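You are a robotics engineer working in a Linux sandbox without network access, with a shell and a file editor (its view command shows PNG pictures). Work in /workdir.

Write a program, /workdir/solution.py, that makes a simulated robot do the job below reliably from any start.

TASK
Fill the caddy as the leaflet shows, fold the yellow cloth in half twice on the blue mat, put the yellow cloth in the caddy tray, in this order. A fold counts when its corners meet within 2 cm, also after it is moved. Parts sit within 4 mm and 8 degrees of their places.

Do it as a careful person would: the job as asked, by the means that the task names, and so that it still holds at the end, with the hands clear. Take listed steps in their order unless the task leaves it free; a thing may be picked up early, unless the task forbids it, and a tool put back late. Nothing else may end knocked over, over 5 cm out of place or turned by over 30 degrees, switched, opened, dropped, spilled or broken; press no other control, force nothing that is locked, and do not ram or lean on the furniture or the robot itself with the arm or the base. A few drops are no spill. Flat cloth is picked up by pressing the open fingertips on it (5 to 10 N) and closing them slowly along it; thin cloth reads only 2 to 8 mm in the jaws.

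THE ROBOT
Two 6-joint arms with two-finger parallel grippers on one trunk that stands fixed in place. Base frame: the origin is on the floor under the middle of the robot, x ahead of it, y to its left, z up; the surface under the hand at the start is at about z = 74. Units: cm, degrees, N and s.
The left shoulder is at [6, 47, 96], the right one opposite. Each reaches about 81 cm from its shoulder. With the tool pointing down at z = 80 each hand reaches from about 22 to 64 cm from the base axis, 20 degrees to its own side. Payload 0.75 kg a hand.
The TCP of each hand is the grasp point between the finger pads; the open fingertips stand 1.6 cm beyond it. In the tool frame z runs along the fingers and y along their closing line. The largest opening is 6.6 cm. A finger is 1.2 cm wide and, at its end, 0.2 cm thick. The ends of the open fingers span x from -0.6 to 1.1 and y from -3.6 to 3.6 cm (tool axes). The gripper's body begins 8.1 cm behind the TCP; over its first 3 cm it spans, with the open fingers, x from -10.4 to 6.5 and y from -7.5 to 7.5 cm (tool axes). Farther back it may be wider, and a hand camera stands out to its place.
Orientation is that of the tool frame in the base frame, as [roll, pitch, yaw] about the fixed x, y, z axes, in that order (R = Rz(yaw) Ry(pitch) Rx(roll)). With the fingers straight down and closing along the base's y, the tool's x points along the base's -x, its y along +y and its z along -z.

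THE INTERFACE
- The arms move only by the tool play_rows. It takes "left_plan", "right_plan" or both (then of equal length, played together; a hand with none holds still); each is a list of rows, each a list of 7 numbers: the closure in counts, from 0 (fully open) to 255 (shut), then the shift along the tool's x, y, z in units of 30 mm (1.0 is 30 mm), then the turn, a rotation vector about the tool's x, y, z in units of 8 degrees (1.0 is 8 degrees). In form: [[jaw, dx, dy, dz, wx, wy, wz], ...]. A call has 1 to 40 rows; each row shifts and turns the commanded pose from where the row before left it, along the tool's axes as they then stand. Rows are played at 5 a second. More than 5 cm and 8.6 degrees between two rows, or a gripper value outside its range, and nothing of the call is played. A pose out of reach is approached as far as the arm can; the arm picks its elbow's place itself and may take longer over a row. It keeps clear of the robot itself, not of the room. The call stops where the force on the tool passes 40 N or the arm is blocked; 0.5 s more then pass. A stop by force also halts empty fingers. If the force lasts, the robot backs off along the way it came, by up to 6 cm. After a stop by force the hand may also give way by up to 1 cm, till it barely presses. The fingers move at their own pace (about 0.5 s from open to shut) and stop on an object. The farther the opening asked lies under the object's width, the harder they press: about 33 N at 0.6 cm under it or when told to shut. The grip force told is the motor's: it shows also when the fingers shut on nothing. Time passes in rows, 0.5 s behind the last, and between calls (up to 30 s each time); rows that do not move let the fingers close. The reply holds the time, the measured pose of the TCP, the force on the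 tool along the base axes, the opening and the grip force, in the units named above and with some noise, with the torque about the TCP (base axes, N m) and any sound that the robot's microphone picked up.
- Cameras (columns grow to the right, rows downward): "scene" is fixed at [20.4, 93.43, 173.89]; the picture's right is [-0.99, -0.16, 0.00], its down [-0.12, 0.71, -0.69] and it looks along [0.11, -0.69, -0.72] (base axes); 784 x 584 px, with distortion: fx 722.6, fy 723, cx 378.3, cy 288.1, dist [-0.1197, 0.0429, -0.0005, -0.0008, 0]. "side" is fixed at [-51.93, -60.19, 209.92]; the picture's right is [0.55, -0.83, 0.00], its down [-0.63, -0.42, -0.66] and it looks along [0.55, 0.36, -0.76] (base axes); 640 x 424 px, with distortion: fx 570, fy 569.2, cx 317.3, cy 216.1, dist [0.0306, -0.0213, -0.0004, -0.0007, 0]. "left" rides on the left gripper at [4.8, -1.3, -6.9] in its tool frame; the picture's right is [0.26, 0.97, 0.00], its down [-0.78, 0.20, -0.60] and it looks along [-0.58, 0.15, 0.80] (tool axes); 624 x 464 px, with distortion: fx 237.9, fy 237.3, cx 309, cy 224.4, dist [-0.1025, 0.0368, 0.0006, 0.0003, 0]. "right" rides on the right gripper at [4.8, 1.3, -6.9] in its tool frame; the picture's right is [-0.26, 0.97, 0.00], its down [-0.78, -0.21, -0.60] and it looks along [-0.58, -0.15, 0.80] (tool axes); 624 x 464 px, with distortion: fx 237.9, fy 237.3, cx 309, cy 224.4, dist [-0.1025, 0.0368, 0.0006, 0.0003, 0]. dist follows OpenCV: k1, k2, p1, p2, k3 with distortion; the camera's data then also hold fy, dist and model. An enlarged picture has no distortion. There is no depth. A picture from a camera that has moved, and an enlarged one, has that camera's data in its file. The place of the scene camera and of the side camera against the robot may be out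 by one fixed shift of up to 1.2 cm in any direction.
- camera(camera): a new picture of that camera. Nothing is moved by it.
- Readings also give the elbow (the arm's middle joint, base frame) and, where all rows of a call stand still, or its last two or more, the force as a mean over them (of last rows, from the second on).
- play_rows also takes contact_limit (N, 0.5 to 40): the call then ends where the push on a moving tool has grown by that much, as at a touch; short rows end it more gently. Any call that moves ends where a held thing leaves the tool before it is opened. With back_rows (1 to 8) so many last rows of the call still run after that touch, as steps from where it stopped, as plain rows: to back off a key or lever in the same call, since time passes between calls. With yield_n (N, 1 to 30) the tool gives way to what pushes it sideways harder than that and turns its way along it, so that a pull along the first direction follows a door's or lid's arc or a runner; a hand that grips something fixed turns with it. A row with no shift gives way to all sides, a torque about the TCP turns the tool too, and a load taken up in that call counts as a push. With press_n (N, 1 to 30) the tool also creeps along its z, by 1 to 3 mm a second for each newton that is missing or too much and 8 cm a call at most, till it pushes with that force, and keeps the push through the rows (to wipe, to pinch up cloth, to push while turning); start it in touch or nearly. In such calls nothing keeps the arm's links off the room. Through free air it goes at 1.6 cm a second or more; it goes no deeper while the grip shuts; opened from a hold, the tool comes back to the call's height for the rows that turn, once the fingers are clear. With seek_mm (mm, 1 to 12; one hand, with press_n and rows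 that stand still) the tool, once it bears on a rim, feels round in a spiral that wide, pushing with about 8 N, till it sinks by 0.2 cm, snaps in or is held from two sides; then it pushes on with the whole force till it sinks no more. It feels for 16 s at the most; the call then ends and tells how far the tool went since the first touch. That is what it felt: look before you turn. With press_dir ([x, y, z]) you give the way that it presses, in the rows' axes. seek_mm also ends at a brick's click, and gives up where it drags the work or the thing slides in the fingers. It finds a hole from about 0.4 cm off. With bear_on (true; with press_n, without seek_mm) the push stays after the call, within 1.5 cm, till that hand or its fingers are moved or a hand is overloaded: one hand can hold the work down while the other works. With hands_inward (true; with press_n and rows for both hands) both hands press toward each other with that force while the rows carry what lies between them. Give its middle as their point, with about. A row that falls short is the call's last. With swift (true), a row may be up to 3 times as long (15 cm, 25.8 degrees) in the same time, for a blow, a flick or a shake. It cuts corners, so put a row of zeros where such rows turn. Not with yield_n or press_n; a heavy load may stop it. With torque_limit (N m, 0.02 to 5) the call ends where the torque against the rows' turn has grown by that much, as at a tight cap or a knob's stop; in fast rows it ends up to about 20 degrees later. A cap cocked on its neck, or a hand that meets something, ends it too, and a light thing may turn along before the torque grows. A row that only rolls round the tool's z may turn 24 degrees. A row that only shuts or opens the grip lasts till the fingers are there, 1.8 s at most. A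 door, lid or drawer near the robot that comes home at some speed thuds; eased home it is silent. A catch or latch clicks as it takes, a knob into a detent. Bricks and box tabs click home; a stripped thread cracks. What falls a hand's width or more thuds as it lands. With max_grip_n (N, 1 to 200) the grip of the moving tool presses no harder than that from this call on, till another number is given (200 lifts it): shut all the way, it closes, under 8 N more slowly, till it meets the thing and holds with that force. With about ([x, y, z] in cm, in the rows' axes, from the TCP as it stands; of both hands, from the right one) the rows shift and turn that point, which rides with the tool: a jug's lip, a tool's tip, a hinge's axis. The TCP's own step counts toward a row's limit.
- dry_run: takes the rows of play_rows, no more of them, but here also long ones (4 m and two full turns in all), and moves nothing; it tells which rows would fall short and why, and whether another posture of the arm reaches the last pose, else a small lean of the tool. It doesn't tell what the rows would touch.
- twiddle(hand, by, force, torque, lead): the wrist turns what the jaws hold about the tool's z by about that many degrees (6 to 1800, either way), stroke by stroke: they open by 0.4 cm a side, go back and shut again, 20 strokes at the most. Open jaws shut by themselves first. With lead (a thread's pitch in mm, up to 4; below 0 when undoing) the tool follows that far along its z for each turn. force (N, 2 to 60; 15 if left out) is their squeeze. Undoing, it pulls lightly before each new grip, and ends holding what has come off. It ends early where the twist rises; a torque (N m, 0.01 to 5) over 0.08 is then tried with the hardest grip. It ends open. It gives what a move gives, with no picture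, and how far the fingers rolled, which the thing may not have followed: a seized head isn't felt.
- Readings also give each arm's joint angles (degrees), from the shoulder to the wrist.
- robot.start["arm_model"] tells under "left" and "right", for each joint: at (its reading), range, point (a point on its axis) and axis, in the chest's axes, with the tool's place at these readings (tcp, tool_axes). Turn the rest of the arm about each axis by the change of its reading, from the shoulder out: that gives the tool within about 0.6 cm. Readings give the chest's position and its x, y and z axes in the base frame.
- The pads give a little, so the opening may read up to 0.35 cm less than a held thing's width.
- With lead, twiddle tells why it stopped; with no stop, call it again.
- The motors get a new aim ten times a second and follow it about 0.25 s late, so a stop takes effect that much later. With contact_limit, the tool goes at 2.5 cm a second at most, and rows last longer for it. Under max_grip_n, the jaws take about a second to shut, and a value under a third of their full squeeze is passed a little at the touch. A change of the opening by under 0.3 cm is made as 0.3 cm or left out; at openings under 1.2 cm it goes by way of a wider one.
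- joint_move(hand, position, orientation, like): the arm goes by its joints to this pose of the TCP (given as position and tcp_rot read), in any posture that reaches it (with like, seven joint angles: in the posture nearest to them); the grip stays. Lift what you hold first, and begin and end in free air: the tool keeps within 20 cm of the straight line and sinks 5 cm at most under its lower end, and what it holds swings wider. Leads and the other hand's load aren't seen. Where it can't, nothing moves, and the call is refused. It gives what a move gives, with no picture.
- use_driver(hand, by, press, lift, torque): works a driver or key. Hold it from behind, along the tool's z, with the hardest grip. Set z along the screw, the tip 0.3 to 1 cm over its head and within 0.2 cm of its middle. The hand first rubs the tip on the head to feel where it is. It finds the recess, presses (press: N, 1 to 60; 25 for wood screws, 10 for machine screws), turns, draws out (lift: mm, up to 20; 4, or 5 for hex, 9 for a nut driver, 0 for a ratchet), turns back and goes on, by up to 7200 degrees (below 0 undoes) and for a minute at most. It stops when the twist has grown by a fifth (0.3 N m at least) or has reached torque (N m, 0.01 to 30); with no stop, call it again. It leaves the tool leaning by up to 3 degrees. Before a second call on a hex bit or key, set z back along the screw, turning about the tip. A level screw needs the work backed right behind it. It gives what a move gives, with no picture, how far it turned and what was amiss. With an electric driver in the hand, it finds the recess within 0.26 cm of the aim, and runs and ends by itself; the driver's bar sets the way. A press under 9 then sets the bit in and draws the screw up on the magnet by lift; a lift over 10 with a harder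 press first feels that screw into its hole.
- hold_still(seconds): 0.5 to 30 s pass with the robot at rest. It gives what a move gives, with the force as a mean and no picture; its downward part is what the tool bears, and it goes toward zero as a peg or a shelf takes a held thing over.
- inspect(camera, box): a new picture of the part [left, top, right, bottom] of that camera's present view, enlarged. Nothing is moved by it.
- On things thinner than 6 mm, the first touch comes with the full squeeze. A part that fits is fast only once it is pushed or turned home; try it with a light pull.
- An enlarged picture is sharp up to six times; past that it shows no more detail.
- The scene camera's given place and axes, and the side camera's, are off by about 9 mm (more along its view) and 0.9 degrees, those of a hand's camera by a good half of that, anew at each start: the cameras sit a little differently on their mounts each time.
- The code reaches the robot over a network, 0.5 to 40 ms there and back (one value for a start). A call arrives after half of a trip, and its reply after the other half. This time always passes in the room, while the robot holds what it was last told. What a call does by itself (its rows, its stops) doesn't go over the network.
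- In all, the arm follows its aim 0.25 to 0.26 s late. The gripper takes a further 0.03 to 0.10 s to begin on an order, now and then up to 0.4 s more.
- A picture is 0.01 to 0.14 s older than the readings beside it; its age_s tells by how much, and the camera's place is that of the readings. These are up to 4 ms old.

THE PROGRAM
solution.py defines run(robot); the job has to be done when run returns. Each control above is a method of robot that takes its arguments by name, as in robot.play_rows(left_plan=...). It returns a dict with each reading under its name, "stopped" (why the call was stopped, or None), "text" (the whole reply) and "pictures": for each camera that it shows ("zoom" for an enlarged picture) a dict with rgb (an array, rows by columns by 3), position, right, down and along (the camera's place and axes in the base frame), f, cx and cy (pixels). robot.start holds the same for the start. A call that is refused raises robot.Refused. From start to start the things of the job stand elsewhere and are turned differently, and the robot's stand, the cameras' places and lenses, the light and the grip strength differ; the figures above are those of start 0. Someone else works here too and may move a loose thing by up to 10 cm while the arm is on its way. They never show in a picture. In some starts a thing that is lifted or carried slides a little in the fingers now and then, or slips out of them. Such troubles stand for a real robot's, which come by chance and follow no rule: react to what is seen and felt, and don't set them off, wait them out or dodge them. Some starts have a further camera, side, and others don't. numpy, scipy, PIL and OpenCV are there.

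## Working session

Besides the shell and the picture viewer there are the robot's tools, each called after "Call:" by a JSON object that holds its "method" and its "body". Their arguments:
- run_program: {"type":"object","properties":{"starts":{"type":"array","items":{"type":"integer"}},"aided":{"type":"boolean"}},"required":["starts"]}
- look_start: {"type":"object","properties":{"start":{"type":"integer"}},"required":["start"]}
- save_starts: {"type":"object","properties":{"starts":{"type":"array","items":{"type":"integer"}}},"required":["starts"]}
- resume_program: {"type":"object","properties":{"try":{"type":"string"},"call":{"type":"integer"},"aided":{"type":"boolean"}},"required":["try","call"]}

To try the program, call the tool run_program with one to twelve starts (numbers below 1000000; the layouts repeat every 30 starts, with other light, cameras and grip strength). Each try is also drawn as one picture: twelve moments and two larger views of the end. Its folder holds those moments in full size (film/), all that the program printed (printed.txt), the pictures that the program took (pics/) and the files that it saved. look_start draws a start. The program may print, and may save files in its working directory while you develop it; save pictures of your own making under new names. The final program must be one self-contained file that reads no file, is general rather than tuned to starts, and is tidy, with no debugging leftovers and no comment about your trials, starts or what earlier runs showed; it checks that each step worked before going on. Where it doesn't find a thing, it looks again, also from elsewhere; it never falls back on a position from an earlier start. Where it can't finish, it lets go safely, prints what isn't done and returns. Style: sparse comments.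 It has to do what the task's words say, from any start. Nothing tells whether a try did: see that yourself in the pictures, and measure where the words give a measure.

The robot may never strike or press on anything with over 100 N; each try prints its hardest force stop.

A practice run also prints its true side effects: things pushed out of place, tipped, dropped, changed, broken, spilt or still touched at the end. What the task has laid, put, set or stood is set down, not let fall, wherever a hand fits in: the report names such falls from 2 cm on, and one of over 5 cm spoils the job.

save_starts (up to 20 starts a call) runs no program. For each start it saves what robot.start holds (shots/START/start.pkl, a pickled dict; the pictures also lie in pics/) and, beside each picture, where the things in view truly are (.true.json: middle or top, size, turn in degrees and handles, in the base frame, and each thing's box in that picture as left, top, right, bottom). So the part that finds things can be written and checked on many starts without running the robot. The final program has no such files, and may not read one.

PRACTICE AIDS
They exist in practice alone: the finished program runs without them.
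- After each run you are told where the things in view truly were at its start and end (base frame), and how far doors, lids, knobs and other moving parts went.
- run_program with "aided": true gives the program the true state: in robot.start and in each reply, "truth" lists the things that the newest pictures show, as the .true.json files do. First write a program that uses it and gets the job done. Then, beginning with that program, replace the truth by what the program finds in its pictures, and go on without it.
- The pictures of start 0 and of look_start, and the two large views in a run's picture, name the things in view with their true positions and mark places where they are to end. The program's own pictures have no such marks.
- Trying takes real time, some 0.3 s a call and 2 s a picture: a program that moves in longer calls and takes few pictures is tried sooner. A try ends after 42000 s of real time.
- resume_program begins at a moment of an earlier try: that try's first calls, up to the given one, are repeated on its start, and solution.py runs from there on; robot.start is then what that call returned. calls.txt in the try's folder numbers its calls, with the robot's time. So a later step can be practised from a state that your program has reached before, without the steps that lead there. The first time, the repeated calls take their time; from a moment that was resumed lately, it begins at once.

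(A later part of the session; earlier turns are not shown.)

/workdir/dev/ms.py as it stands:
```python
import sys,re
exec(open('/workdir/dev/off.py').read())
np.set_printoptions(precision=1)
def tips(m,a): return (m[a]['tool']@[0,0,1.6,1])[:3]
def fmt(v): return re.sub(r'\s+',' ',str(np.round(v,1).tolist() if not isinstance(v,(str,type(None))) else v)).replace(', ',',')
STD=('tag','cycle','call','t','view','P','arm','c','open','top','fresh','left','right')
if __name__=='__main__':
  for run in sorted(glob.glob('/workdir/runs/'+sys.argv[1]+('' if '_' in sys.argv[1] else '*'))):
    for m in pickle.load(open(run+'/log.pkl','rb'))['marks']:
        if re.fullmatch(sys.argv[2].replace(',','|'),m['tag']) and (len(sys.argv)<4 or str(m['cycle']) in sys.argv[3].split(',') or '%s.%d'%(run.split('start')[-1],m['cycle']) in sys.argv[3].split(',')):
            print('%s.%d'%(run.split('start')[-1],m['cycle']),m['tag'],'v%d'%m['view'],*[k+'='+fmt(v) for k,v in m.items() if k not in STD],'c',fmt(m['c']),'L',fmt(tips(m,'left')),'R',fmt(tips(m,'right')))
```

```bash
cd /workdir && ls runs/128_start55; grep ST runs/128_start55/log.txt; python3 dev/ms.py 128 stretched,tail; cat src/p1_core.py
```

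```text
calls.txt
film
film.png
log.pkl
log.txt
pics
printed.txt
solution.py
[3 840 350] ST press 17.7 [  7. -10.   7.] [-0.  0. -6.] 0.13 0.19
[4 843 355] ST press 20.4 [ 6. -9.  7.] [-1.  0. -5.] 0.13 0.19
[5 845 361] ST press 23.1 [ 7. -8.  7.] [-0.  0. -5.] 0.13 0.19
[6 848 366] ST press 25.3 [ 7. -9.  6.] [ 0.  3. -5.] 0.13 0.19
[7 850 371] ST press 25.7 [  6. -14.   6.] [ 0.  4. -5.] 0.13 0.19
[11 854 380] ST 16 16.2 [  7. -10.   9.] [ 8. 11.  8.] 0.13 0.19
[12 854 382] ST 17 17.1 [  7. -11.   8.] [ 8. 11.  9.] 0.13 0.19
[13 855 384] ST 18 18.0 [  6. -10.   8.] [ 7. 12.  6.] 0.13 0.19
[14 856 387] ST 19 18.8 [  6. -11.   6.] [ 7. 11.  8.] 0.13 0.19
[15 857 389] ST 20 20.2 [ 0. -3. -3.] [ 7. 10.  8.] 0.13 0.19
[16 858 391] ST 21 20.7 [  7. -10.   8.] [ 7. 11.  9.] 0.13 0.19
[17 859 393] ST 22 22.2 [ 6. -9.  6.] [ 6. 10.  8.] 0.13 0.19
[18 860 395] ST 23 23.0 [ 8. -9.  8.] [6. 9. 5.] 0.13 0.19
[19 861 397] ST 24 24.0 [ 6. -9.  7.] [ 6. 10.  7.] 0.13 0.19
[20 862 399] ST 25 24.9 [  6. -10.   6.] [ 7. 12.  6.] 0.13 0.19
[21 863 402] ST 26 25.6 [  6. -14.   6.] [ 7. 14.  8.] 0.16 0.19
[24 865 408] ST c0 15.7 [  6. -10.   7.] [ 7. 12.  8.] 0.13 0.19
[25 870 420] STOP play_rows stopped in row 23 (left hand): the force on the tool changed by as much as was asked; the commanded pose now lies on the row's line, as far along as the tool got
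[25 870 420] ST stopped in row 23 (left hand): the force on the tool changed by as much as was asked; the commanded pose now lies on the row's line, as far along as the tool got 25.7 [-3. -0. -6.] [-5. -1. -5.] 0.16 0.19
55.0 stretched v0 c [[25.8,19.8,87.7],[24.9,-8.4,91.9],[26.0,-8.1,114.0],[27.5,17.7,109.0]] L [27.1,19.5,112.8] R [26.0,-6.1,114.3]
55.0 stretched v1 c [[25.3,16.3,88.9],[25.7,-11.9,91.4],[26.3,-12.7,113.8],[26.8,13.0,110.1]] L [26.4,14.8,113.9] R [26.3,-10.8,113.9]
55.0 tail v4 c [[9.8,16.4,83.4],[6.1,-12.7,83.4],[-0.4,-12.3,103.8],[2.0,11.7,100.6]] L [-0.2,13.9,103.6] R [-0.5,-10.2,104.0]
55.0 tail v7 c [[11.6,17.4,83.4],[9.1,-11.8,83.4],[-0.6,-12.1,101.6],[1.2,12.4,99.0]] L [-0.8,14.4,102.2] R [-0.6,-10.0,101.8]
"""Fill the caddy, fold the yellow cloth twice on the mat and lay it in the caddy's tray.

Lengths are in cm and angles in degrees. A tool pose is [x, y, z, lean_x, lean_y, spin]:
the fingers point down, are spun about the vertical and then lean toward (lean_x, lean_y).
"""
from collections import namedtuple
from contextlib import suppress
from itertools import product

import cv2
import numpy as np
from scipy import ndimage
from scipy.spatial import KDTree
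from scipy.spatial.transform import Rotation

TABLE = 74.0
MAT_TOP = TABLE + 0.15
MAT_SIZE = np.array([40.0, 37.0])
MAT_COLOUR = np.float32([74, 104, 135])
CADDY_SIZE = np.array([24.0, 26.8])
WALL_TOP = TABLE + 2.2
RIM = TABLE + 3.0
FLOOR = TABLE + 0.4
TRAY_SIZE = np.array([23.0, 19.8])
WELL_ROW, TRAY_ROW = 10.4, -3.0
STAND_FRONT, STAND_TOP = 17.5, 83.0

# In the leaflet's order. Each is a round body with a cap; well is its place along the caddy's row.
Item = namedtuple("Item", "name colour label width shoulder cap cap_width height well")
ITEMS = (
    Item("air duster", "red", "red", 4.4, 9.6, "red", 1.4, 11.8, -8.6),
    Item("putty pot", "green", "green", 3.8, 5.6, "green", 3.8, 5.6, -3.2),
    Item("screen spray", "teal", "teal", 3.2, 7.8, "white", 1.7, 10.6, 1.6),
    Item("swab tube", "white", "dark", 2.7, 8.1, "white", 2.7, 8.1, 5.9),
    Item("keyboard brush", "orange", "orange", 2.2, 5.4, "dark", 1.8, 7.7, 9.7),
)


class Trouble(Exception):
    """A step did not work."""


# ---------------------------------------------------------------- geometry

def first(pair):
    return pair[0]


def norm(v):
    return np.linalg.norm(v, axis=-1)


def unit(v):
    return np.asarray(v) / np.maximum(norm(v), 1e-9)[..., None]


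def heading(angle):
    return np.stack([np.cos(np.radians(angle)), np.sin(np.radians(angle))], -1)


def bearing(v):
    return np.degrees(np.arctan2(v[..., 1], v[..., 0]))


def left_of(v):
    return np.stack([-v[..., 1], v[..., 0]], -1)


def wrap(angle, period=360):
    return (angle + period / 2) % period - period / 2


def at_height(xy, z):
    xy = np.asarray(xy, float)[..., :2]
    return np.concatenate([xy, np.broadcast_to(np.asarray(z)[..., None], xy[..., :1].shape)], -1)


def placed(place, points):
    """Points of a thing that stands at place = [x, y, yaw], in the base frame."""
    points = np.array(points, float)
    ex = heading(place[2])
    points[..., :2] = place[:2] + points[..., :1] * ex + points[..., 1:2] * left_of(ex)
    return points


def rot(vector):
    return Rotation.from_rotvec(np.radians(vector)).as_matrix()


def frame(position, axes):
    out = np.zeros(np.shape(axes)[:-2] + (4, 4))
    out[..., :3, :3], out[..., :3, 3], out[..., 3, 3] = axes, position, 1
    return out


def pose(xy, z, spin, lean=(0, 0)):
    return np.array([xy[0], xy[1], z, lean[0], lean[1], spin], float)


def shifted(tool, xy=(0, 0), z=0):
    return tool + [xy[0], xy[1], z, 0, 0, 0]


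def raised(tool, z):
    return shifted(tool, z=max(z - tool[2], 0))


def pose_frame(tool):
    return frame(tool[:3], rot([tool[4], -tool[3], 0]) @ rot([0, 0, tool[5]]) @ np.diag([-1, 1, -1]))


def frame_pose(matrix):
    along = matrix[:3, 2]
    lean = unit(along[:2]) * np.degrees(np.arctan2(norm(along[:2]), -along[2]))
    spin = bearing(-rot([-lean[1], lean[0], 0]) @ matrix[:3, 0])
    return np.r_[matrix[:3, 3], lean, spin]


def robust_fit(misfit, start, mean, spread, noise, rounds=6):
    """Gauss-Newton with a Gaussian prior and Cauchy weights. Gives the fit and its covariance."""
    x = np.array(start, float)
    prior = 1 / np.asarray(spread, float) ** 2
    for _ in range(rounds):
        r = misfit(x)
        slope = np.stack([(misfit(x + 1e-3 * e) - r) / 1e-3 for e in np.eye(len(x))], 1)
        step = np.zeros(len(x))
        for _ in range(4):
            left = r + slope @ step
            scale = 2 * max(noise, np.median(np.abs(left)))
            weight = 1 / (1 + (left / scale) ** 2) / noise ** 2
            normal = slope.T @ (weight[:, None] * slope) + np.diag(prior)
            step = -np.linalg.solve(normal, slope.T @ (weight * r) + prior * (x - mean))
        x += step
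        if np.abs(slope @ step).max() < 0.1 * noise:
            break
    return x, np.linalg.inv(normal)


# ---------------------------------------------------------------- arms

class Arm:
    """One arm. Its poses are true ones: the readings corrected by the fitted errors."""

    UPPER, CRANK, FORE, HAND = 30.585, 11.227, 30.0, 19.98
    OPEN = 6.6
    FRICTION = np.array([0.15, 1.0, 0.4, 0.2, 0.25, 0.15])
    LIMITS = np.array([[-172, -100, 4, -172, -102, -172], [172, 69.8, 175, 172, 124, 172]])
    # joint zeros, shift and tilt of the base, shift and turn of the camera
    ERROR_SPREAD = np.array([1, 1, 1, 3, 3, 3, .5, .5, .15, .3, .3, .6, .6, .6, .4, .4, .4])

    def __init__(self, robot, name):
        self.robot, self.name = robot, name
        self.side = 1 if name == "left" else -1
        self.shoulder = np.array([6.0, 47.0 * self.side, 96.0])
        self.error = np.zeros(len(self.ERROR_SPREAD))
        self.balance = np.ones(3, np.float32)
        self.lead = np.zeros(6)
        self.note(robot.start)
        self.opening = self.OPEN if self.grip < 5 else 0.0

    def note(self, reply):
        def read(key):
            return np.array(reply[f"{self.name}_{key}"], float)
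        self.joints = np.delete(read("joint angles"), 2)
        self.joints[[0, 3, 5]] *= -self.side
        self.reading = frame(read("position"),
                             Rotation.from_euler("xyz", read("tcp_rot"), degrees=True).as_matrix())
        self.gap, self.grip, self.force = read("finger_gap"), read("grasp_force"), read("force")

    def chain(self, joints):
        waist, upper, elbow, twist, pitch, roll = np.moveaxis(np.radians(joints), -1, 0)
        bent, fore = upper + np.radians(self.CRANK), upper + elbow
        out = self.UPPER * np.sin(bent) + self.FORE * np.sin(fore)
        up = self.UPPER * np.cos(bent) + self.FORE * np.cos(fore)
        axes = (Rotation.from_euler("ZY", np.stack([waist, fore], -1))
                * Rotation.from_euler("ZYZ", np.stack([twist, pitch, roll], -1))).as_matrix()
        wrist = self.shoulder + np.stack([out * np.cos(waist), out * np.sin(waist), up], -1)
        return frame(wrist + self.HAND * axes[..., 2], axes)

    def base(self, error):
        tilt = rot([error[9], error[10], 0])
        return frame(self.shoulder + error[6:9] - tilt @ self.shoulder, tilt)

    def corrected(self, joints, reading, error):
        return (self.base(error) @ self.chain(joints + error[:6])
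                @ np.linalg.inv(self.chain(joints)) @ reading)

    def camera(self, joints, reading, error):
        return self.corrected(joints, reading, error) @ frame(error[11:14], rot(error[14:]))

    @property
    def tool(self):
        return self.corrected(self.joints, self.reading, self.error)

    @property
    def pose(self):
        return self.unwound(frame_pose(self.tool))

    def outward(self, point):
        return unit(np.asarray(point)[..., :2] - self.shoulder[:2])

    def unwound(self, tool):
        ahead = bearing(self.outward(tool))
        return np.r_[tool[:5], ahead + wrap(tool[5] - ahead)]

    def route(self, stops):
        """The present pose and the stops, with each wide spin going the way round that the wrist allows."""
        poses = np.array([self.pose, *map(self.unwound, stops)])
        poses[:, 5] = np.unwrap(poses[:, 5], discont=320, period=360)
        return poses

    def stretch(self, tool):
        """How far the wrist is from the shoulder in this pose."""
        target = np.linalg.inv(self.base(self.error)) @ pose_frame(tool)
        return norm(target[:3, 3] - self.HAND * target[:3, 2] - self.shoulder)

    def joints_for(self, tool):
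        target = np.linalg.inv(self.base(self.error)) @ pose_frame(tool)
        wrist = target[:3, 3] - self.HAND * target[:3, 2] - self.shoulder
        a, b, c = self.UPPER, self.FORE, min(norm(wrist), self.UPPER + self.FORE - 0.02)
        waist = bearing(wrist)
        upper = np.degrees(np.arctan2(norm(wrist[:2]), wrist[2])
                           - np.arccos((a * a + c * c - b * b) / (2 * a * c))) - self.CRANK
        elbow = np.degrees(np.arccos((c * c - a * a - b * b) / (2 * a * b))) + self.CRANK
        hand = rot([0, -upper - elbow, 0]) @ rot([0, 0, -waist]) @ target[:3, :3]
        twist = bearing(hand[:, 2])
        hand = rot([0, 0, -twist]) @ hand
        pitch, roll = np.degrees(np.arctan2([hand[0, 2], hand[1, 0]], [hand[2, 2], hand[1, 1]]))
        return np.array([waist, upper, elbow, twist, pitch, roll]) - self.error[:6]

    def reaches(self, tool, stretch=59.0):
        joints = self.joints_for(tool)
        return (22 < self.stretch(tool) < stretch and joints[1] < 68.5 and 12 < joints[4] < 120
                and abs(joints[3]) < 140 and abs(joints[5]) < 165)

    def turning(self, start, end, count):
        """Poses on which each joint turns evenly, so that the wrist never passes through straight."""
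        joints = np.linspace(self.joints_for(start), self.joints_for(end), count + 1)[1:] + self.error[:6]
        return [raised(frame_pose(matrix), min(start[2], end[2])) for matrix in self.base(self.error) @ self.chain(joints)]

    def leg(self, start, end, count):
        line = list(np.linspace(start, end, count + 1)[1:])
        return line if min(self.joints_for(tool)[4] for tool in line) > 10 else self.turning(start, end, count)

    def aims(self, path):
        """Joint aims for a path, each running ahead by what the joint's friction holds back."""
        joints = np.unwrap([self.joints_for(tool) for tool in [self.pose, *path]], period=360, axis=0)
        aims = [joints[0] + self.lead]
        for before, after in zip(joints, joints[1:]):
            self.lead = np.clip(self.lead + 3 * (after - before), -self.FRICTION, self.FRICTION)
            aims.append(after + self.lead)
        return np.clip(aims, *self.LIMITS)

    def row(self, step=(0, 0, 0, 0, 0, 0)):
        return [float(np.clip(255 * (1 - self.opening / self.OPEN), 0, 255)), *map(float, step)]

    def play(self, rows, **options):
        reply = self.robot.play_rows(**{f"{self.name}_plan": rows}, **options)
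        self.note(reply)
        return reply

    def move(self, *stops, step=4.0, **options):
        poses, path = self.route(stops), []
        for start, end in zip(poses, poses[1:]):
            path += self.leg(start, end, row_count(end - start, step))
        return follow({self: path}, **options)

    def swing(self, tool, wait=1):
        count = int(np.abs(self.joints_for(tool) - self.joints_for(self.pose)).max() / 8) + 1
        return follow({self: self.turning(self.pose, tool, count)}, wait=wait)

    def untangle(self):
        """Go back to the first posture if the wrist has flipped over."""
        if self.joints[4] < 0 or abs(self.joints[3]) > 150:
            self.play([self.row([*self.tool[2, :3], 0, 0, 0])] * 4)
            home = [list(self.robot.start[f"{self.name}_{key}"]) for key in ("position", "tcp_rot", "joint angles")]
            self.note(self.robot.joint_move(hand=self.name, position=home[0], orientation=home[1], like=home[2]))

    def settle(self, tool, within=0.12, tries=8, point=(0, 0, 0), height=None):
        """Correct until the given point of the tool is where this pose would have it."""
        for _ in range(tries):
            off = ((self.tool - pose_frame(tool)) @ [*point, 1])[:3]
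            if norm(off[:2]) < within and abs(off[2]) < (height or 2 * within):
                return True
            self.move(tool, wait=1)
        return False

    def press(self, rows, force, **options):
        down = [float(part) for part in -self.tool[2, :3]]
        return self.play(rows, press_n=force, press_dir=down, **options)

    def jaws(self, opening, rows=1, wait=2, **options):
        plan = []
        for self.opening in np.linspace(self.opening, opening, rows + 1)[1:]:
            plan.append(self.row())
        return self.play(plan + [self.row()] * wait, **options)


def row_count(ways, step):
    return np.maximum(norm(ways[..., :3]) / step, norm(ways[..., 3:]) / 7).astype(int) + 1


def steps_between(frames):
    local = np.linalg.inv(frames[:-1]) @ frames[1:]
    turns = Rotation.from_matrix(local[:, :3, :3]).as_rotvec(degrees=True)
    return np.c_[local[:, :3, 3] / 3, turns / 8]


def follow(paths, wait=0, **options):
    """Move one or both arms along paths of equal length. Gives why it stopped, or None."""
    aims = {arm: arm.aims(path) for arm, path in paths.items()}
    steps = np.array([steps_between(arm.chain(aim)) for arm, aim in aims.items()])
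    turns = np.abs(np.diff(list(aims.values()), axis=1)).max(-1)
    parts = np.max([norm(steps[..., :3]) / 1.6, norm(steps[..., 3:]), turns / 25], (0, 1)).astype(int) + 1
    plans = {}
    for arm, aim in aims.items():
        fine = [aim[:1]] + [np.linspace(a, b, n + 1)[1:] for a, b, n in zip(aim, aim[1:], parts)]
        rows = [arm.row(step) for step in steps_between(arm.chain(np.concatenate(fine)))]
        plans[f"{arm.name}_plan"] = rows + [arm.row()] * wait
    for row in range(0, parts.sum() + wait, 40):
        reply = arm.robot.play_rows(**{k: rows[row:row + 40] for k, rows in plans.items()}, **options)
        for arm in paths:
            arm.note(reply)
        if reply["stopped"]:
            return reply["stopped"]
    return None
```

```bash
cd /workdir && cat src/p6_cloth.py
```

```text
# ---------------------------------------------------------------- seeing and holding cloth

CLOTH = 29.5
CREASE = CLOTH / 2
CORNERS = CLOTH * np.array([(0, 0), (1, 0), (1, 1), (0, 1)])
TIP = 1.6

Corner = namedtuple("Corner", "point inward blunt")
# Its corners go round from the near right by the far right; tips are the rim's nearest points to them.
Outline = namedtuple("Outline", "corners tips sides yaw")


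class Patch:
    """The cloth as it lies on the table, seen from above."""

    CELL = 0.15

    def __init__(self, views, near, level=MAT_TOP + 0.3, grounds=("blue", "wood")):
        spots = grid(near, 45, self.CELL)
        yellow, ground = np.zeros((2,) + spots.shape[:2], bool)
        for view in views:
            pixels = view.project(at_height(spots, level))
            yellow |= sample(view.mask("yellow"), pixels) > 0.5
            ground |= sample(sum(map(view.mask, grounds)) > 0, pixels) > 0.5
        ground = cv2.morphologyEx(np.uint8(ground), cv2.MORPH_OPEN, disc(2)) > 0
        mask = ndimage.binary_fill_holes(largest(cv2.morphologyEx(np.uint8(yellow & ~ground), cv2.MORPH_CLOSE, disc(2))))
        self.points, self.area = spots[mask], mask.sum() * self.CELL ** 2
        if self.area < 15:
            raise Trouble("the cloth is not in view")
        columns, rows = cv2.findContours(np.uint8(mask), cv2.RETR_EXTERNAL, cv2.CHAIN_APPROX_NONE)[0][0][:, 0].T
        self.middle, self.rim = self.points.mean(0), spots[rows, columns]
        self.bare = cv2.dilate(np.uint8(ground), disc(5))[rows, columns] > 0
        self.tree = KDTree(self.points)

    def inward(self, point, radius=4):
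        return unit(self.points[self.tree.query_ball_point(point, radius)].mean(0) - point)

    def corner(self, way, near=None, span=np.inf):
        """Where the rim's sides meet. Blunt tells how unlike a square corner it is: 1 is 12 degrees or 0.6 cm amiss."""
        point = self.farthest(way, near, span)
        rim = np.roll(self.rim, -norm(self.rim - point).argmin(), 0) - point
        sides = [side[np.abs(np.maximum.accumulate(norm(side)) - 3.7) < 2] for side in (rim, rim[::-1])]
        if min(map(len, sides)) < 5:
            return Corner(point, -unit(way), np.inf)
        ways = np.array([unit((norm(side) - norm(side).mean()) @ side) for side in sides])
        normals = left_of(ways)
        vertex = np.linalg.lstsq(normals, [side.mean(0) @ n for side, n in zip(sides, normals)], rcond=None)[0]
        blunt = max(abs(np.degrees(np.arcsin(ways[0] @ ways[1]))) / 12, (norm(rim - vertex).min() - 0.2) / 0.6)
        if blunt > 1.5:
            return Corner(point, self.inward(point), blunt)
        return Corner(point + vertex, unit(ways.sum(0)), blunt)

    def farthest(self, way, near=None, span=np.inf):
        rim = self.rim if near is None else self.rim[self.bare & (norm(self.rim - near) < span)]
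        if not len(rim):
            raise Trouble("the cloth's corner is not where it was")
        return rim[rim @ unit(way) > (rim @ unit(way)).max() - 0.1].mean(0)

    def outline(self, yaw):
        """The four straight sides that fit the rim."""
        yaw += wrap(cv2.minAreaRect(np.float32(self.rim))[2] - yaw, 90)
        ends, lines = [self.farthest(heading(yaw + turn)) for turn in (-135, -45, 45, 135, -135)], []
        for start, end in zip(ends, ends[1:]):
            along, aside = local(np.r_[(start + end) / 2, bearing(end - start)], self.rim).T
            side = self.rim[(np.abs(along) < 0.4 * norm(end - start)) & (aside < 4)]
            line = cv2.fitLine(np.float32([start, *side, end]), cv2.DIST_HUBER, 0.3, 0.01, 0.01)[:, 0]
            lines.append(np.cross([*line[2:], 1], [*line[:2], 0]) * np.sign(line[:2] @ (end - start)))
        corners = np.cross(np.roll(lines, 1, 0), lines)
        corners = corners[:, :2] / np.maximum(corners[:, 2:], 0.01)
        return Outline(corners, self.nearest(corners), norm(np.roll(corners, -1, 0) - corners), yaw)

    def square(self, outline):
        """The place of the near right corner if the cloth lay open, with its near edge where it is."""
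        def misfit(place):
            x, y = local(place, self.rim[::2]).T
            off = np.max([-x, x - CLOTH, -y, y - CLOTH], 0)
            return np.maximum(off, 3 * off)

        right, left = outline.corners[[0, 3]]
        yaw = bearing(left - right) - 90
        starts = [np.r_[corner, yaw] for corner in (right, left - CLOTH * unit(left - right))]
        places = [robust_fit(misfit, start, start, (2, 2, 5), 0.2)[0] for start in starts]
        return min(places, key=lambda place: np.minimum(np.abs(misfit(place)), 1).sum())

    def nearest(self, points):
        return self.rim[KDTree(self.rim).query(points)[1]]


def largest(mask):
    labels, _ = ndimage.label(mask)
    return labels == 1 + np.bincount(labels.ravel(), minlength=2)[1:].argmax()


def lowest_corner(views, grip):
    """A point a little above the lowest one of the cloth that hangs from the grip."""
    heights = np.arange(max(grip[2] - 1.45 * CLOTH, RIM + 2), grip[2] - 0.3 * CLOTH, 0.3)
    spots = np.array([at_height(grid(grip, 13, 0.3), z) for z in heights])
    votes, fingers = np.zeros(spots.shape[:3]), np.all([view.mask("dark") for view in views], 0)
    for view in views:
        near = cv2.dilate(cv2.erode(np.uint8(view.mask("yellow")), disc(1)), disc(16))
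        yellow = cv2.dilate(cv2.erode(near & view.mask("straw"), disc(1)), disc(3))
        votes += sample(np.maximum(yellow, 0.6 * fingers), view.project(spots))
    hull = spots[largest(votes > 2.5)]
    if len(hull) < 300:
        raise Trouble("the hanging cloth's lowest corner was not seen")
    tip = np.median(hull[hull[:, 2] < hull[0, 2] + 0.1], 0)
    return tip + 2.0 * unit(hull[norm(hull - tip) < 3.5].mean(0) - tip)


def yellow_spots(view, spots):
    return spots[largest(sample(view.mask("yellow"), view.project(spots)) > 0.5)]


def fingertips(arm):
    return (arm.tool @ [0, 0, TIP, 1])[:3]


def check_hold(*arms):
    for arm in arms:
        if not 0.035 < arm.gap < 1.5:
            raise Trouble(f"the {arm.name} hand does not hold the cloth")


def hand_cloud(arm, tool):
    matrix, wrist = pose_frame(tool), backed(tool, arm.HAND)[:3]
    way = at_height(-arm.outward(wrist), 0.5)
    forearm = wrist + block((0, 12), (-3, 3), (-3, 3)) @ [way, at_height(left_of(way), 0), (0, 0, 1)]
    return np.concatenate([hand_points(arm.OPEN) @ matrix[:3, :3].T + matrix[:3, 3], forearm])


def dangling(arm, point, spin, lean=(0, 0)):
    """The pose with the fingertips at this point in the air, leaning farther out only where it must."""
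    out = arm.outward(point)
    most = min(48 + 3 * (point[2] - TABLE), 90) - lean @ out
    for short in range(30):
        for tilt in sorted(np.arange(-40, max(most, 1), 3), key=abs):
            tool = backed(pose(point[:2] - short * out, point[2], spin, lean + tilt * out), TIP)
            if arm.stretch(tool) < 60 and arm.reaches(tool, 57.5 + norm(tool[3:5]) / 18):
                return tool
    raise Trouble(f"the {arm.name} hand cannot hold the cloth there")


def reachable(arm, tool):
    return dangling(arm, backed(tool, -TIP)[:3], tool[5], tool[3:5])


def tilted(point, spin, tilt):
    """The pose with both fingertips at this point."""
    return backed(pose(point, point[2], spin, tilt * heading(spin)), TIP)


def level(point, way, back=0):
    """The pose with level fingers that point this way, at the point or so far short of it."""
    return backed(pose(point, point[2], way, 90 * heading(way)), back)


def flat_hold(point, way, pitch, splay, opening=0, camera=-1):
    """A hand's pose on the end of a strip that runs this way, with that end turned up by the pitch.

    The lower fingertip is at the point. The camera is on the hand's right (-1) or left (1).
    """
    dive = np.interp(pitch, (25, 90, 180), (P['dive'], 0, -P['rear']))
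    axes = rot([0, 0, way]) @ rot([0, pitch, 0]) @ rot([0, 0, splay]) @ rot([0, dive, 0])
    middle = point + opening / 2 * axes[:, 2] * np.sign(axes[2, 2])
    return backed(frame_pose(frame(middle, axes[:, [1, 2, 0]] * [camera, camera, 1])), TIP)


def off_stand(arm, tool, point, room):
    """The pose, shifted until this point of the hand is clear of the stand's edge by the arm's own readings too."""
    tip = np.linalg.inv(pose_frame(tool)) @ [*point, 1]
    x, z = (arm.chain(arm.joints_for(tool)) @ tip)[[0, 2]] - [STAND_FRONT, STAND_TOP]
    if point[2] < STAND_TOP:
        return shifted(tool, (max(room - x, 0), 0))
    return shifted(tool, z=max(np.sqrt(room ** 2 - np.clip(x, 0, room) ** 2) - z, 0))


def sweep(stops, step=3.0, wait=1):
    """Move one or both hands through their stops, keeping time with each other."""
    legs = {arm: arm.route(poses) for arm, poses in stops.items()}
    counts = row_count(np.diff(list(legs.values()), axis=1), step).max(0)
    paths = {arm: sum(map(arm.leg, poses, poses[1:], counts), []) for arm, poses in legs.items()}
    holders = [arm for arm in paths if arm.opening == 0 and arm.gap > 0.08]
    for _ in range(4):
        stopped = follow(paths, wait=wait)
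        if not stopped and all(norm(arm.pose[:3] - path[-1][:3]) < 5 for arm, path in paths.items()):
            return
        check_hold(*holders)
        if "left the tool" not in (stopped or ""):
            mark('short', None, why=stopped, off=[arm.pose - path[-1] for arm, path in paths.items()])  # dev
            break
        done = sum(norm(np.array(path)[:, :3] - arm.pose[:3]) for arm, path in paths.items()).argmin()
        paths = {arm: path[done:] for arm, path in paths.items()}
    raise Trouble("a move was stopped")


def press(plans, force):
    """Play rows with the fingertips of one or both hands pressed down."""
    down = unit(-sum(arm.tool[2, :3] for arm in plans)).tolist()
    reply = next(iter(plans)).robot.play_rows(
        **{f"{arm.name}_plan": rows for arm, rows in plans.items()}, press_n=force, press_dir=down)
    for arm in plans:
        arm.note(reply)
    if reply["stopped"] and "left the tool" not in reply["stopped"]:
        raise Trouble("a hand was stopped on the cloth")


def stroke(arm, way, opening, count):
    """Rows that take the hand this way along the table while its jaws go to the opening."""
    step, rows = np.r_[at_height(way, 0) @ arm.tool[:3, :3] / 3 / count, 0, 0, 0], []
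    for arm.opening in np.linspace(arm.opening, opening, count + 1)[1:]:
        rows.append(arm.row(step))
    return rows + [arm.row()]


def gliding(arm, way, turn):
    """Rows that take the fingertips this way along the table while they turn."""
    tips = fingertips(arm)
    frames = [frame(tips + share * at_height(way, 0), rot([0, 0, share * turn])) @ frame(-tips, np.eye(3)) @ arm.tool
              for share in np.linspace(0, 1, int(max(norm(way), abs(turn) / 4)) + 3)]
    return [*map(arm.row, steps_between(np.array(frames))), arm.row()]


def rocking(arm, angle):
    return [arm.row((0, 0, 0, angle / 8, 0, 0)), arm.row()]


def slope(arm):
    """By how many degrees the fingertips are out of level."""
    return np.degrees(-arm.tool[2, 1] / arm.tool[2, 2])


def touch(tools, opening, force):
    for arm in tools:
        arm.opening = opening
    sweep({arm: [shifted(tool, z=1.5)] for arm, tool in tools.items()})
    for arm, tool in tools.items():
        arm.settle(shifted(tool, z=0.6), 0.2, 3, height=0.4)
    press({arm: [arm.row()] * 5 for arm in tools}, force)


def pinch(tools, openings, force=8):
    """Pinch up cloth, from ever wider openings until it holds. A narrow one takes only the top layer."""
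    for opening in openings:
        touch(tools, opening, force)
        mark('pressed', next(iter(tools)), aim=np.array([backed(t, -TIP)[:2] for t in tools.values()]))  # dev
        press({arm: rocking(arm, slope(arm)) + stroke(arm, (0, 0), 0, 6) for arm in tools}, force)
        follow({arm: [shifted(arm.pose, z=z) for z in (0, 0.7, 1.4, 2.2)] for arm in tools}, wait=1)
        mark('pinched', next(iter(tools)), opening=opening, gap=[10 * arm.gap for arm in tools])  # dev
        if all(arm.gap > 0.11 for arm in tools):
            return
    for arm in tools:
        arm.jaws(opening)
    raise Trouble("a hand does not get hold of the cloth")


def clamp(arm):
    """Bring the upper finger down on the lower one."""
    step, rows = (0, -np.sign(arm.tool[2, 1]) * arm.opening / 48, 0, 0, 0, 0), []
    for arm.opening in np.linspace(arm.opening, 0, 9)[1:]:
        rows.append(arm.row(step))
    arm.play(rows + [arm.row()] * 2)
    if arm.gap > 1:
        arm.opening = arm.gap
        arm.jaws(0, rows=6)


def unclamp(*arms):
    """Draw the lower fingers out from under the cloth."""
    for arm in arms:
        arm.opening = 1.5
    sweep({arm: [shifted(arm.pose, -back * unit(arm.pose[3:5]), z) for back, z in ((0, 0.5), (0, 0.5), (2.5, 1.2), (2.5, 9))]
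           for arm in arms}, 1.5)


def release(*arms, way=(0, 0)):
    for arm in arms:
        arm.opening = 2.5
    sweep({arm: [arm.pose] * 2 for arm in arms})
    follow({arm: [reachable(arm, shifted(arm.pose, np.multiply(way, min(z / 4, 1)), z)) for z in (2, 4, 7, 11)]
            for arm in arms})
```

```bash
cd /workdir && cat src/p7_fold.py | head -330
```

```text
# ---------------------------------------------------------------- folding

# How the right and left hand hold an edge: their distance, how they point inward and where their cameras are.
Hold = namedtuple("Hold", "span splays cameras", defaults=((20, -20), (-1, 1)))
# The middle of the front edge of the robot's own stand. Cloth is drawn over it, and taken where it sticks out.
EDGE = np.array([STAND_FRONT, 2, 0])
# The strip's way down (short of its place, height). Its edges drag before the rest lands, which keeps them together.
LANDING = np.array([(-23, 14.5), (-21, 12.6), (-18, 11.2), (-12, 10.4), (-6, 4.5), (-2.5, 2), (0, 1.5)])


def arc(radius, *elevations):
    return [radius * heading(180 - elevation) for elevation in elevations]


class Folding:
    """The bench is where both hands can spread the cloth: x runs away from its near right corner, y to the left."""

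    def __init__(self, table):
        self.table, self.left, self.right, self.tried = table, table.left, table.right, []
        left, right, aside = self.left, self.right, heading(table.caddy[2])
        shift = min((0, 3, 5, 7, 9), key=lambda s: self.choose_bench(table.caddy + [*s * aside, 0])[0] + 6 * (s > 0) + s)
        if shift:
            table.shift_caddy(shift * aside)
        self.bench = self.choose_bench(table.caddy)[1]
        self.yaw = self.bench[2]
        most = int(bearing(left.outward(self.at(2, 12)))) + 40
        self.quarter = self.choose_place(table.caddy, CLOTH / 2, [(right, (13, 2), 70)], [(-10.5, 0)], (most - 15, most))[1]
        self.splays = np.interp(norm(self.quarter[:2] - right.shoulder[:2]), (52, 68), (38, 60)), -60
        self.tray = np.r_[placed(table.caddy, [0, TRAY_ROW]), table.caddy[2]]
        self.retake = self.take_from_mat

    def choose_bench(self, caddy):
        reaches = [(self.right, (0, 2), 65), (self.right, (CREASE, -12.6), 57.5), (self.right, (31, 2.4), 79),
                   (self.left, (25, 16), 68), (self.left, (9, 15), 56)]
        return self.choose_place(caddy, CLOTH, reaches, [(-10, 0), (-10, CLOTH)], (-15, 22))

    def choose_place(self, caddy, size, reaches, overhangs, yaws):
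        """The cost and the place of the near right corner where a square of this size had best lie.

        Reaches are points that an arm must get to, each with its greatest distance from the shoulder.
        Overhangs are points that must stay in front of the robot's stand.
        """
        mat, options = self.table.mat, []
        spots = grid(mat[:2] - size / 2, 22, 1.0).reshape(-1, 1, 2)
        for yaw in range(*yaws, 3):
            def at(points):
                return spots + placed(np.array([0, 0, yaw]), points)

            rim = at(np.linspace(CORNERS, np.roll(CORNERS, 1, 0), 4, endpoint=False).reshape(-1, 2) * size / CLOTH)
            beyond = np.hstack([norm(at([point]) - arm.shoulder[:2]) - most for arm, point, most in reaches])
            cramped = np.hstack([24 - norm(rim - self.left.shoulder[:2]), STAND_FRONT - at(overhangs)[..., 0],
                                 2 - outside(caddy, CADDY_SIZE, rim), 3.3 - outside(caddy, CADDY_SIZE, rim[:, :3]),
                                 -MAT_SIZE[1] / 2 - 3 - local(mat, rim)[..., 1]])
            cost = (40 * np.maximum(cramped, 0).sum(-1) + 0.4 * np.maximum(outside(mat, MAT_SIZE, rim) + 2, 0).sum(-1)
                    + (10 * np.maximum(beyond, 0) + 0.1 * np.maximum(beyond + 5, 0) ** 2).sum(-1))
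            options.append((cost.min(), np.r_[spots[cost.argmin(), 0], yaw]))
        return min(options, key=first)

    def at(self, x, y, z=0):
        return placed(self.bench, [x, y, MAT_TOP + z])

    def clear(self, arm, tool, room=2, hand=hand_points(2.5)):
        """The pose, raised until the hand is clear of what stands on the table."""
        options = (shifted(tool, z=z) for z in range(16))
        return next((t for t in options if self.table.room(arm, t, hand) > room), tool)

    def stand_by(self):
        arm, rest = self.right, pose((32, -28), 97, 40)
        if norm(arm.pose[:3] - rest[:3]) > 4:
            arm.move(raised(arm.pose, CLEAR - 4), raised(shifted(arm.pose, -6 * arm.outward(arm.pose)), CLEAR))
            arm.swing(rest)

    def peer(self, arm, point, distance, turn=0):
        """Look at the point from as nearly straight above as the arm can."""
        ahead = arm.outward(point)
        point = point[:2] - 0.1 * distance * heading(bearing(ahead) + turn)
        stances = [facing(at_height(point, TABLE), distance, bearing(ahead) + turn, tilt * ahead)
                   for tilt in range(-10, 61, 5)]
        stance = next((s for s in stances if arm.reaches(s, 58)), within_reach(arm, stances[4]))
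        arm.opening = arm.OPEN
        sweep({arm: [raised(arm.pose, min(stance[2], CLEAR)), self.clear(arm, stance)]}, 4)
        return look(arm)

    def find_cloth(self, near, distance=44):
        self.stand_by()
        views, patch = [], None
        for turn, elsewhere in ((0, (14, 14)), (50, (14, -10)), (-50, (14, 38)), (0, None)):
            views.append(self.peer(self.left, near, distance, turn))
            try:
                patch = Patch(views, near)
            except Trouble:
                near = elsewhere and self.at(*elsewhere)
                continue
            if patch.bare.mean() > 0.97:
                break
            near = (patch.middle + patch.rim[~patch.bare].mean(0)) / 2
        if patch is None:
            raise Trouble("the cloth was not found")
        return patch

    def pinches(self, arm, point, ridges, count=1):
        """The best poses with both fingertips on the point, closing about square to a ridge, with their cost."""
        options = [((turn / 10) ** 2 + (tilt / 40) ** 2 + (heading(ridge) @ arm.outward(point) < -0.3), ridge + turn, tilt)
                   for ridge in ridges for turn in range(-40, 41, 8) for tilt in range(-44, 49, 4)]
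        for room in (1, -0.3) if abs(outside(self.table.caddy, CADDY_SIZE, point)) > 2.2 else ():
            found = []
            for cost, yaw, tilt in sorted(options):
                tool = tilted(at_height(point, MAT_TOP), yaw, tilt)
                if (len(found) < count and arm.stretch(tool) < 60 and arm.reaches(tool, 57.5 + abs(tilt) / 18)
                        and min(self.table.room(arm, shifted(tool, z=z), hand_points(5)) for z in (0, 6)) > room):
                    found.append((cost, tool))
            if found:
                return found
        raise Trouble(f"the {arm.name} hand does not reach the cloth")

    def pinch_pair(self, aims):
        """For each arm's point and ridge, a pose that leaves room for the other hand."""
        right, left = self.right, self.left
        rights, lefts = (self.pinches(arm, *aims[arm], 60) for arm in (right, left))
        trees = [KDTree(hand_cloud(right, tool)) for _, tool in rights]
        clouds = [np.concatenate([hand_cloud(left, shifted(tool, z=z)) for z in (0, 4, 8)]) for _, tool in lefts]
        for _, i, j in sorted((a[0] + b[0], i, j) for i, a in enumerate(rights) for j, b in enumerate(lefts)):
            if trees[i].query(clouds[j], distance_upper_bound=2.5)[0].min() > 2.5:
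                return {right: rights[i][1], left: lefts[j][1]}
        raise Trouble("there is no room for both hands")

    def reaching(self, arm, point, spin, tilt):
        """The pose with the fingertips on the point and about this tilt."""
        for (turn, room), option in product(((0, 0.3), (-10, -0.1)), sorted(range(5, 53, 2), key=lambda t: abs(t - tilt))):
            tool = tilted(at_height(point, MAT_TOP), spin + turn, option)
            if arm.reaches(tool, 60) and self.table.room(arm, tool, hand_points(4.5)) > room:
                return tool
        raise Trouble(f"the {arm.name} hand does not reach the cloth")

    def approach(self, tools):
        """Bring the hands over these poses, the left one first."""
        left, right = self.left, self.right
        if left in tools:
            sweep({left: [raised(left.pose, TABLE + 8), shifted(tools[left], z=7)]}, 4, wait=0)
        else:
            park(left)
        if right in tools:
            right.swing(shifted(tools[right], -8 * right.outward(tools[right]), 13))
            sweep({right: [shifted(tools[right], z=7)]}, wait=0)

    def span(self):
        return norm(fingertips(self.left) - fingertips(self.right))

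    def carry(self, hold, places, stops, step=4.5, ground=MAT_TOP):
        """Move the right hand through stops (x, z and maybe a pitch) over a place, with the left one abreast."""
        paths = {self.right: [], self.left: []}
        for (x, z, *pitch), place in zip(stops, np.broadcast_to(places, (len(stops), 3))):
            point = placed(place, [x, 0, ground + z])
            for (arm, path), splay, camera, least in zip(paths.items(), hold.splays, hold.cameras, (32, 0)):
                tool = flat_hold(point, place[2], max(*pitch or [90], least), splay, 0, camera)
                path.append(self.clear(arm, reachable(arm, tool), 0.5))
                point = backed(shifted(path[-1], hold.span * heading(place[2] + 90)), -TIP)[:3]
        sweep(paths, step)

    def over_stand(self, hold, stops, step=3):
        self.carry(hold, EDGE - [0, hold.span / 2, 0], stops, step, STAND_TOP)

    def over_bench(self, hold, stops):
        self.carry(hold, np.r_[self.at(0, 2.5)[:2], self.yaw], stops, 3)

    def stretch(self, span, most):
        """Let the cloth hang from both hands and pull it taut between them."""
        left, right = self.left, self.right
        self.over_stand(Hold(span), [(9, 31)], 4.5)
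        while span < most:
            way = unit(fingertips(left) - fingertips(right)) @ left.tool[:3, :3]
            right.note(left.play([left.row()] * 18, press_n=2, press_dir=way.tolist()))
            span, before = self.span(), span
            mark('stretched', None, before=before, span=span, f=[left.force[1], right.force[1]])  # dev
            if span < min(before + 4, most):
                return Hold(span - 0.5)
        raise Trouble("the hands do not both hold the cloth")

    def comb(self, hold, hang):
        """Draw the hanging cloth over the stand's edge, so that no corner tucks under when it is drawn this way again."""
        self.over_stand(hold, [(8, hang + 2), (5, hang - 6.5), *arc(hang - 6.5, 75, 50), *arc(hang - 5.5, 36),
                               *arc(hang + 1, 32), *arc(hang + 6, 60), (3, hang + 4)])

    def straighten(self, hold):
        """Bend the hanging strip's edges toward the robot, so that they trail when it is drawn away."""
        self.over_stand(hold, [(9, 10.5), *arc(7.5, 90, 65, 40, 20, 40, 65, 90), (9, 10.5)], 4.5)

    def put_down(self):
        """Lay whatever the hands hold on the mat and draw them back."""
        holders = [arm for arm in (self.right, self.left) if arm.opening == 0]
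        if self.right not in holders:
            self.stand_by()
        elif self.left not in holders:
            park(self.left)
        span = min(norm(fingertips(self.left) - fingertips(self.right)) - 1, 24) if len(holders) == 2 else 12
        if holders:
            high = max(*(fingertips(arm)[2] for arm in holders), STAND_TOP + 12) - MAT_TOP
            stops = (18, high), (28, max(high - 8, 16)), (24, 20), (12, 11), (1, 3)
            follow({arm: [reachable(arm, shifted(arm.pose, z=z)) for z in (3, 6, 9)] for arm in holders})
            try:
                sweep({arm: [self.clear(arm, dangling(arm, self.at(x, 3 + span * (arm is self.left), z),
                                                      self.yaw - 60 * arm.side)) for x, z in stops]
                       for arm in holders}, 4.5)
            finally:
                release(*holders)
            self.stand_by()

    def take_from_mat(self):
        """The left hand pinches the cloth where it sticks out farthest."""
        patch = self.find_cloth(self.at(13, 14)[:2])
        left, rim = self.left, patch.rim[::3]
        cost = (sum(norm(rim - spot) < 4 for spot in self.tried[-2:]) + ~patch.bare[::3] - norm(rim - patch.middle) / 50
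                + 3 * (outside(self.table.caddy, CADDY_SIZE, rim) < 6) + 3 * (norm(rim - left.shoulder[:2]) > 66)
                + 3 * (rim[:, 0] < STAND_FRONT + 10) + 2 * (outside(self.table.mat, MAT_SIZE, rim) > 3))
        spot = rim[cost.argmin()]
        self.tried.append(spot)
        inward = patch.inward(spot)
        tool = self.pinches(left, spot + 3.5 * inward, bearing(inward) + np.arange(0, 360, 90))[0][1]
        sweep({left: [shifted(tool, z=12)]}, 4, wait=0)
        pinch({left: tool}, (3.5, 4.5, 6))

    def take_from_stand(self):
        self.stand_by()
        self.take_corner(self.left, -20, 1)
        self.left.move(shifted(self.left.pose, (6, 0), 15))

    def take_from_tray(self):
        right, tray = self.right, self.tray
        park(self.left)
        patch = Patch([self.peer(right, tray, 30)], tray, FLOOR + 0.7, ["dark"])
        inside = np.minimum(KDTree(patch.rim).query(patch.points)[0], -outside(tray, TRAY_SIZE, patch.points) - 2)
        if inside.max() < 1.5:
            raise Trouble("the cloth is not in the tray")
        spot = patch.points[np.argmax(np.minimum(inside, 3) - norm(patch.points - placed(tray, [-12, -10])) / 100)]
        tool = shifted(self.pinches(right, spot, [bearing(right.outward(spot))])[0][1], z=0.7)
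        sweep({right: [shifted(tool, z=10)]}, 4, wait=0)
        pinch({right: tool}, (3.4, 4.5, 6))

    def pick_up(self):
        """One hand takes the cloth from where it was left, or else from where it is found. Gives that hand and the other."""
        for take in dict.fromkeys((self.retake, self.take_from_mat, self.take_from_stand, self.take_from_tray)):
            with suppress(Trouble):
                take()
                self.retake = self.take_from_mat
                return sorted((self.left, self.right), key=lambda arm: arm.opening)
            self.put_down()
        raise Trouble("the cloth could not be picked up")


    def find_tip(self, holder, taker, near, way, back, heights):
        views = []
        for turn, z in zip((18, -18, 0), heights):
            around = way - turn * taker.side
            aim = around + 8 * taker.side
            tool = pose(near[:2] - back * heading(around), z + 0.17 * back, aim, 80 * heading(aim))
            taker.swing(self.clear(taker, tool))
            views.append(look(taker))
        return lowest_corner(views, fingertips(holder))

    def take_tip(self, holder, taker):
        """One hand lets the cloth hang and the other takes its lowest corner. Gives the length between them."""
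        def aloft(arm, y):
            point = np.array([38.0, y * arm.side, 126.0])
            return dangling(arm, point, bearing(arm.outward(point)))

        if taker.opening == 0:
            sweep({holder: [aloft(holder, 7)], taker: [aloft(taker, 7)]}, 4, wait=0)
            taker.jaws(taker.OPEN)
            sweep({taker: [aloft(taker, 24)]}, 4, wait=0)
        else:
            sweep({holder: [dangling(holder, fingertips(holder) + [0, 0, 28], holder.pose[5]), aloft(holder, 7)]},
                  4, wait=0)
        top = backed(aloft(holder, 7), -TIP)[:3]
        way = bearing(taker.outward(top)) - 42 * taker.side
        taker.opening = taker.OPEN
        tip = self.find_tip(holder, taker, top, way, 21, (95, 92, 89))
        mark('length', None, length=norm(tip - top))  # dev
        turn = wrap(way + 180 - bearing(tip - top))
        turn -= np.clip(turn, -40, 40)
        goal = top + [0, 0, 95 - tip[2]]
        if goal[2] < 110:
            raise Trouble("the cloth hangs in a bundle")
        sweep({holder: [dangling(holder, goal, holder.pose[5] + turn)]}, wait=2)
        grasp = self.find_tip(holder, taker, goal + rot([0, 0, turn]) @ (tip - top), way, 13, (94.5, 93, 91))
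        mark('tip', None, tip=grasp)  # dev
        if not 88 < grasp[2] < goal[2] - 13 or not taker.reaches(level(grasp, way), 60):
            raise Trouble("the hanging corner is out of reach")
        sweep({taker: [level(grasp, way, 7), level(grasp, way, -0.5)]}, 2)
        taker.settle(level(grasp, way, -0.5), 0.4, 2, height=0.3)
        taker.jaws(0, rows=4)
        mark('caught', taker, gap=10 * taker.gap)  # dev
        return norm(fingertips(holder) - grasp)

    def take_diagonal(self, holder, taker):
        """Pass the cloth from hand to hand until they hold opposite corners."""
        for count in range(5):
            length = self.take_tip(holder, taker)
            if count and length > 26:
                self.over_stand(Hold(min(length - 7, 24)), [(15, 26)], 4.5)
                hold = self.stretch(min(length - 2, 33), 1.38 * CLOTH)
                if hold.span > CLOTH + 2:
                    return hold
            holder, taker = taker, holder
        raise Trouble("the cloth does not hang open")

    def lay_triangle(self, hold):
        """Lay the two free corners down one on the other."""
        self.comb(hold, 20.5)
        self.over_bench(hold, [(27, 26), (26, 21), (19, 17), (4, 5), (1, 3)])
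        release(self.left)

    def open_triangle(self):
        """The left hand takes only the upper of the two corners and turns it up like a page."""
        left, anchor, ahead = self.left, fingertips(self.right), heading(self.yaw)
        rim = Patch([self.peer(left, self.at(15, 19), 36)], self.at(14, 14)).rim
        apex = rim[rim @ ahead > (rim @ ahead).max() - 4]
        spot = apex.mean(0) - P['apex'] * ahead
        mark('trail', left, spot=spot, wide=np.ptp(apex @ left_of(ahead)), far=norm(spot - anchor[:2]))  # dev
        if np.ptp(apex @ left_of(ahead)) > 16 or norm(spot - anchor[:2]) < 16:
            raise Trouble("no corner trails behind")
        tool = self.pinches(left, spot, [self.yaw + P['ridge']])[0][1]
        sweep({left: [shifted(tool, z=12)]}, 4, wait=0)
        pinch({left: tool}, (2.8, 3.1, 3.4, 3.8, 4.2))
        edge = fingertips(left) - anchor
        sweep({left: [dangling(left, anchor + rot(at_height(-angle * left_of(ahead), 0)) @ edge, tool[5])
                      for angle in (30, 60, 90)]})
        mark('paged', left)  # dev
```

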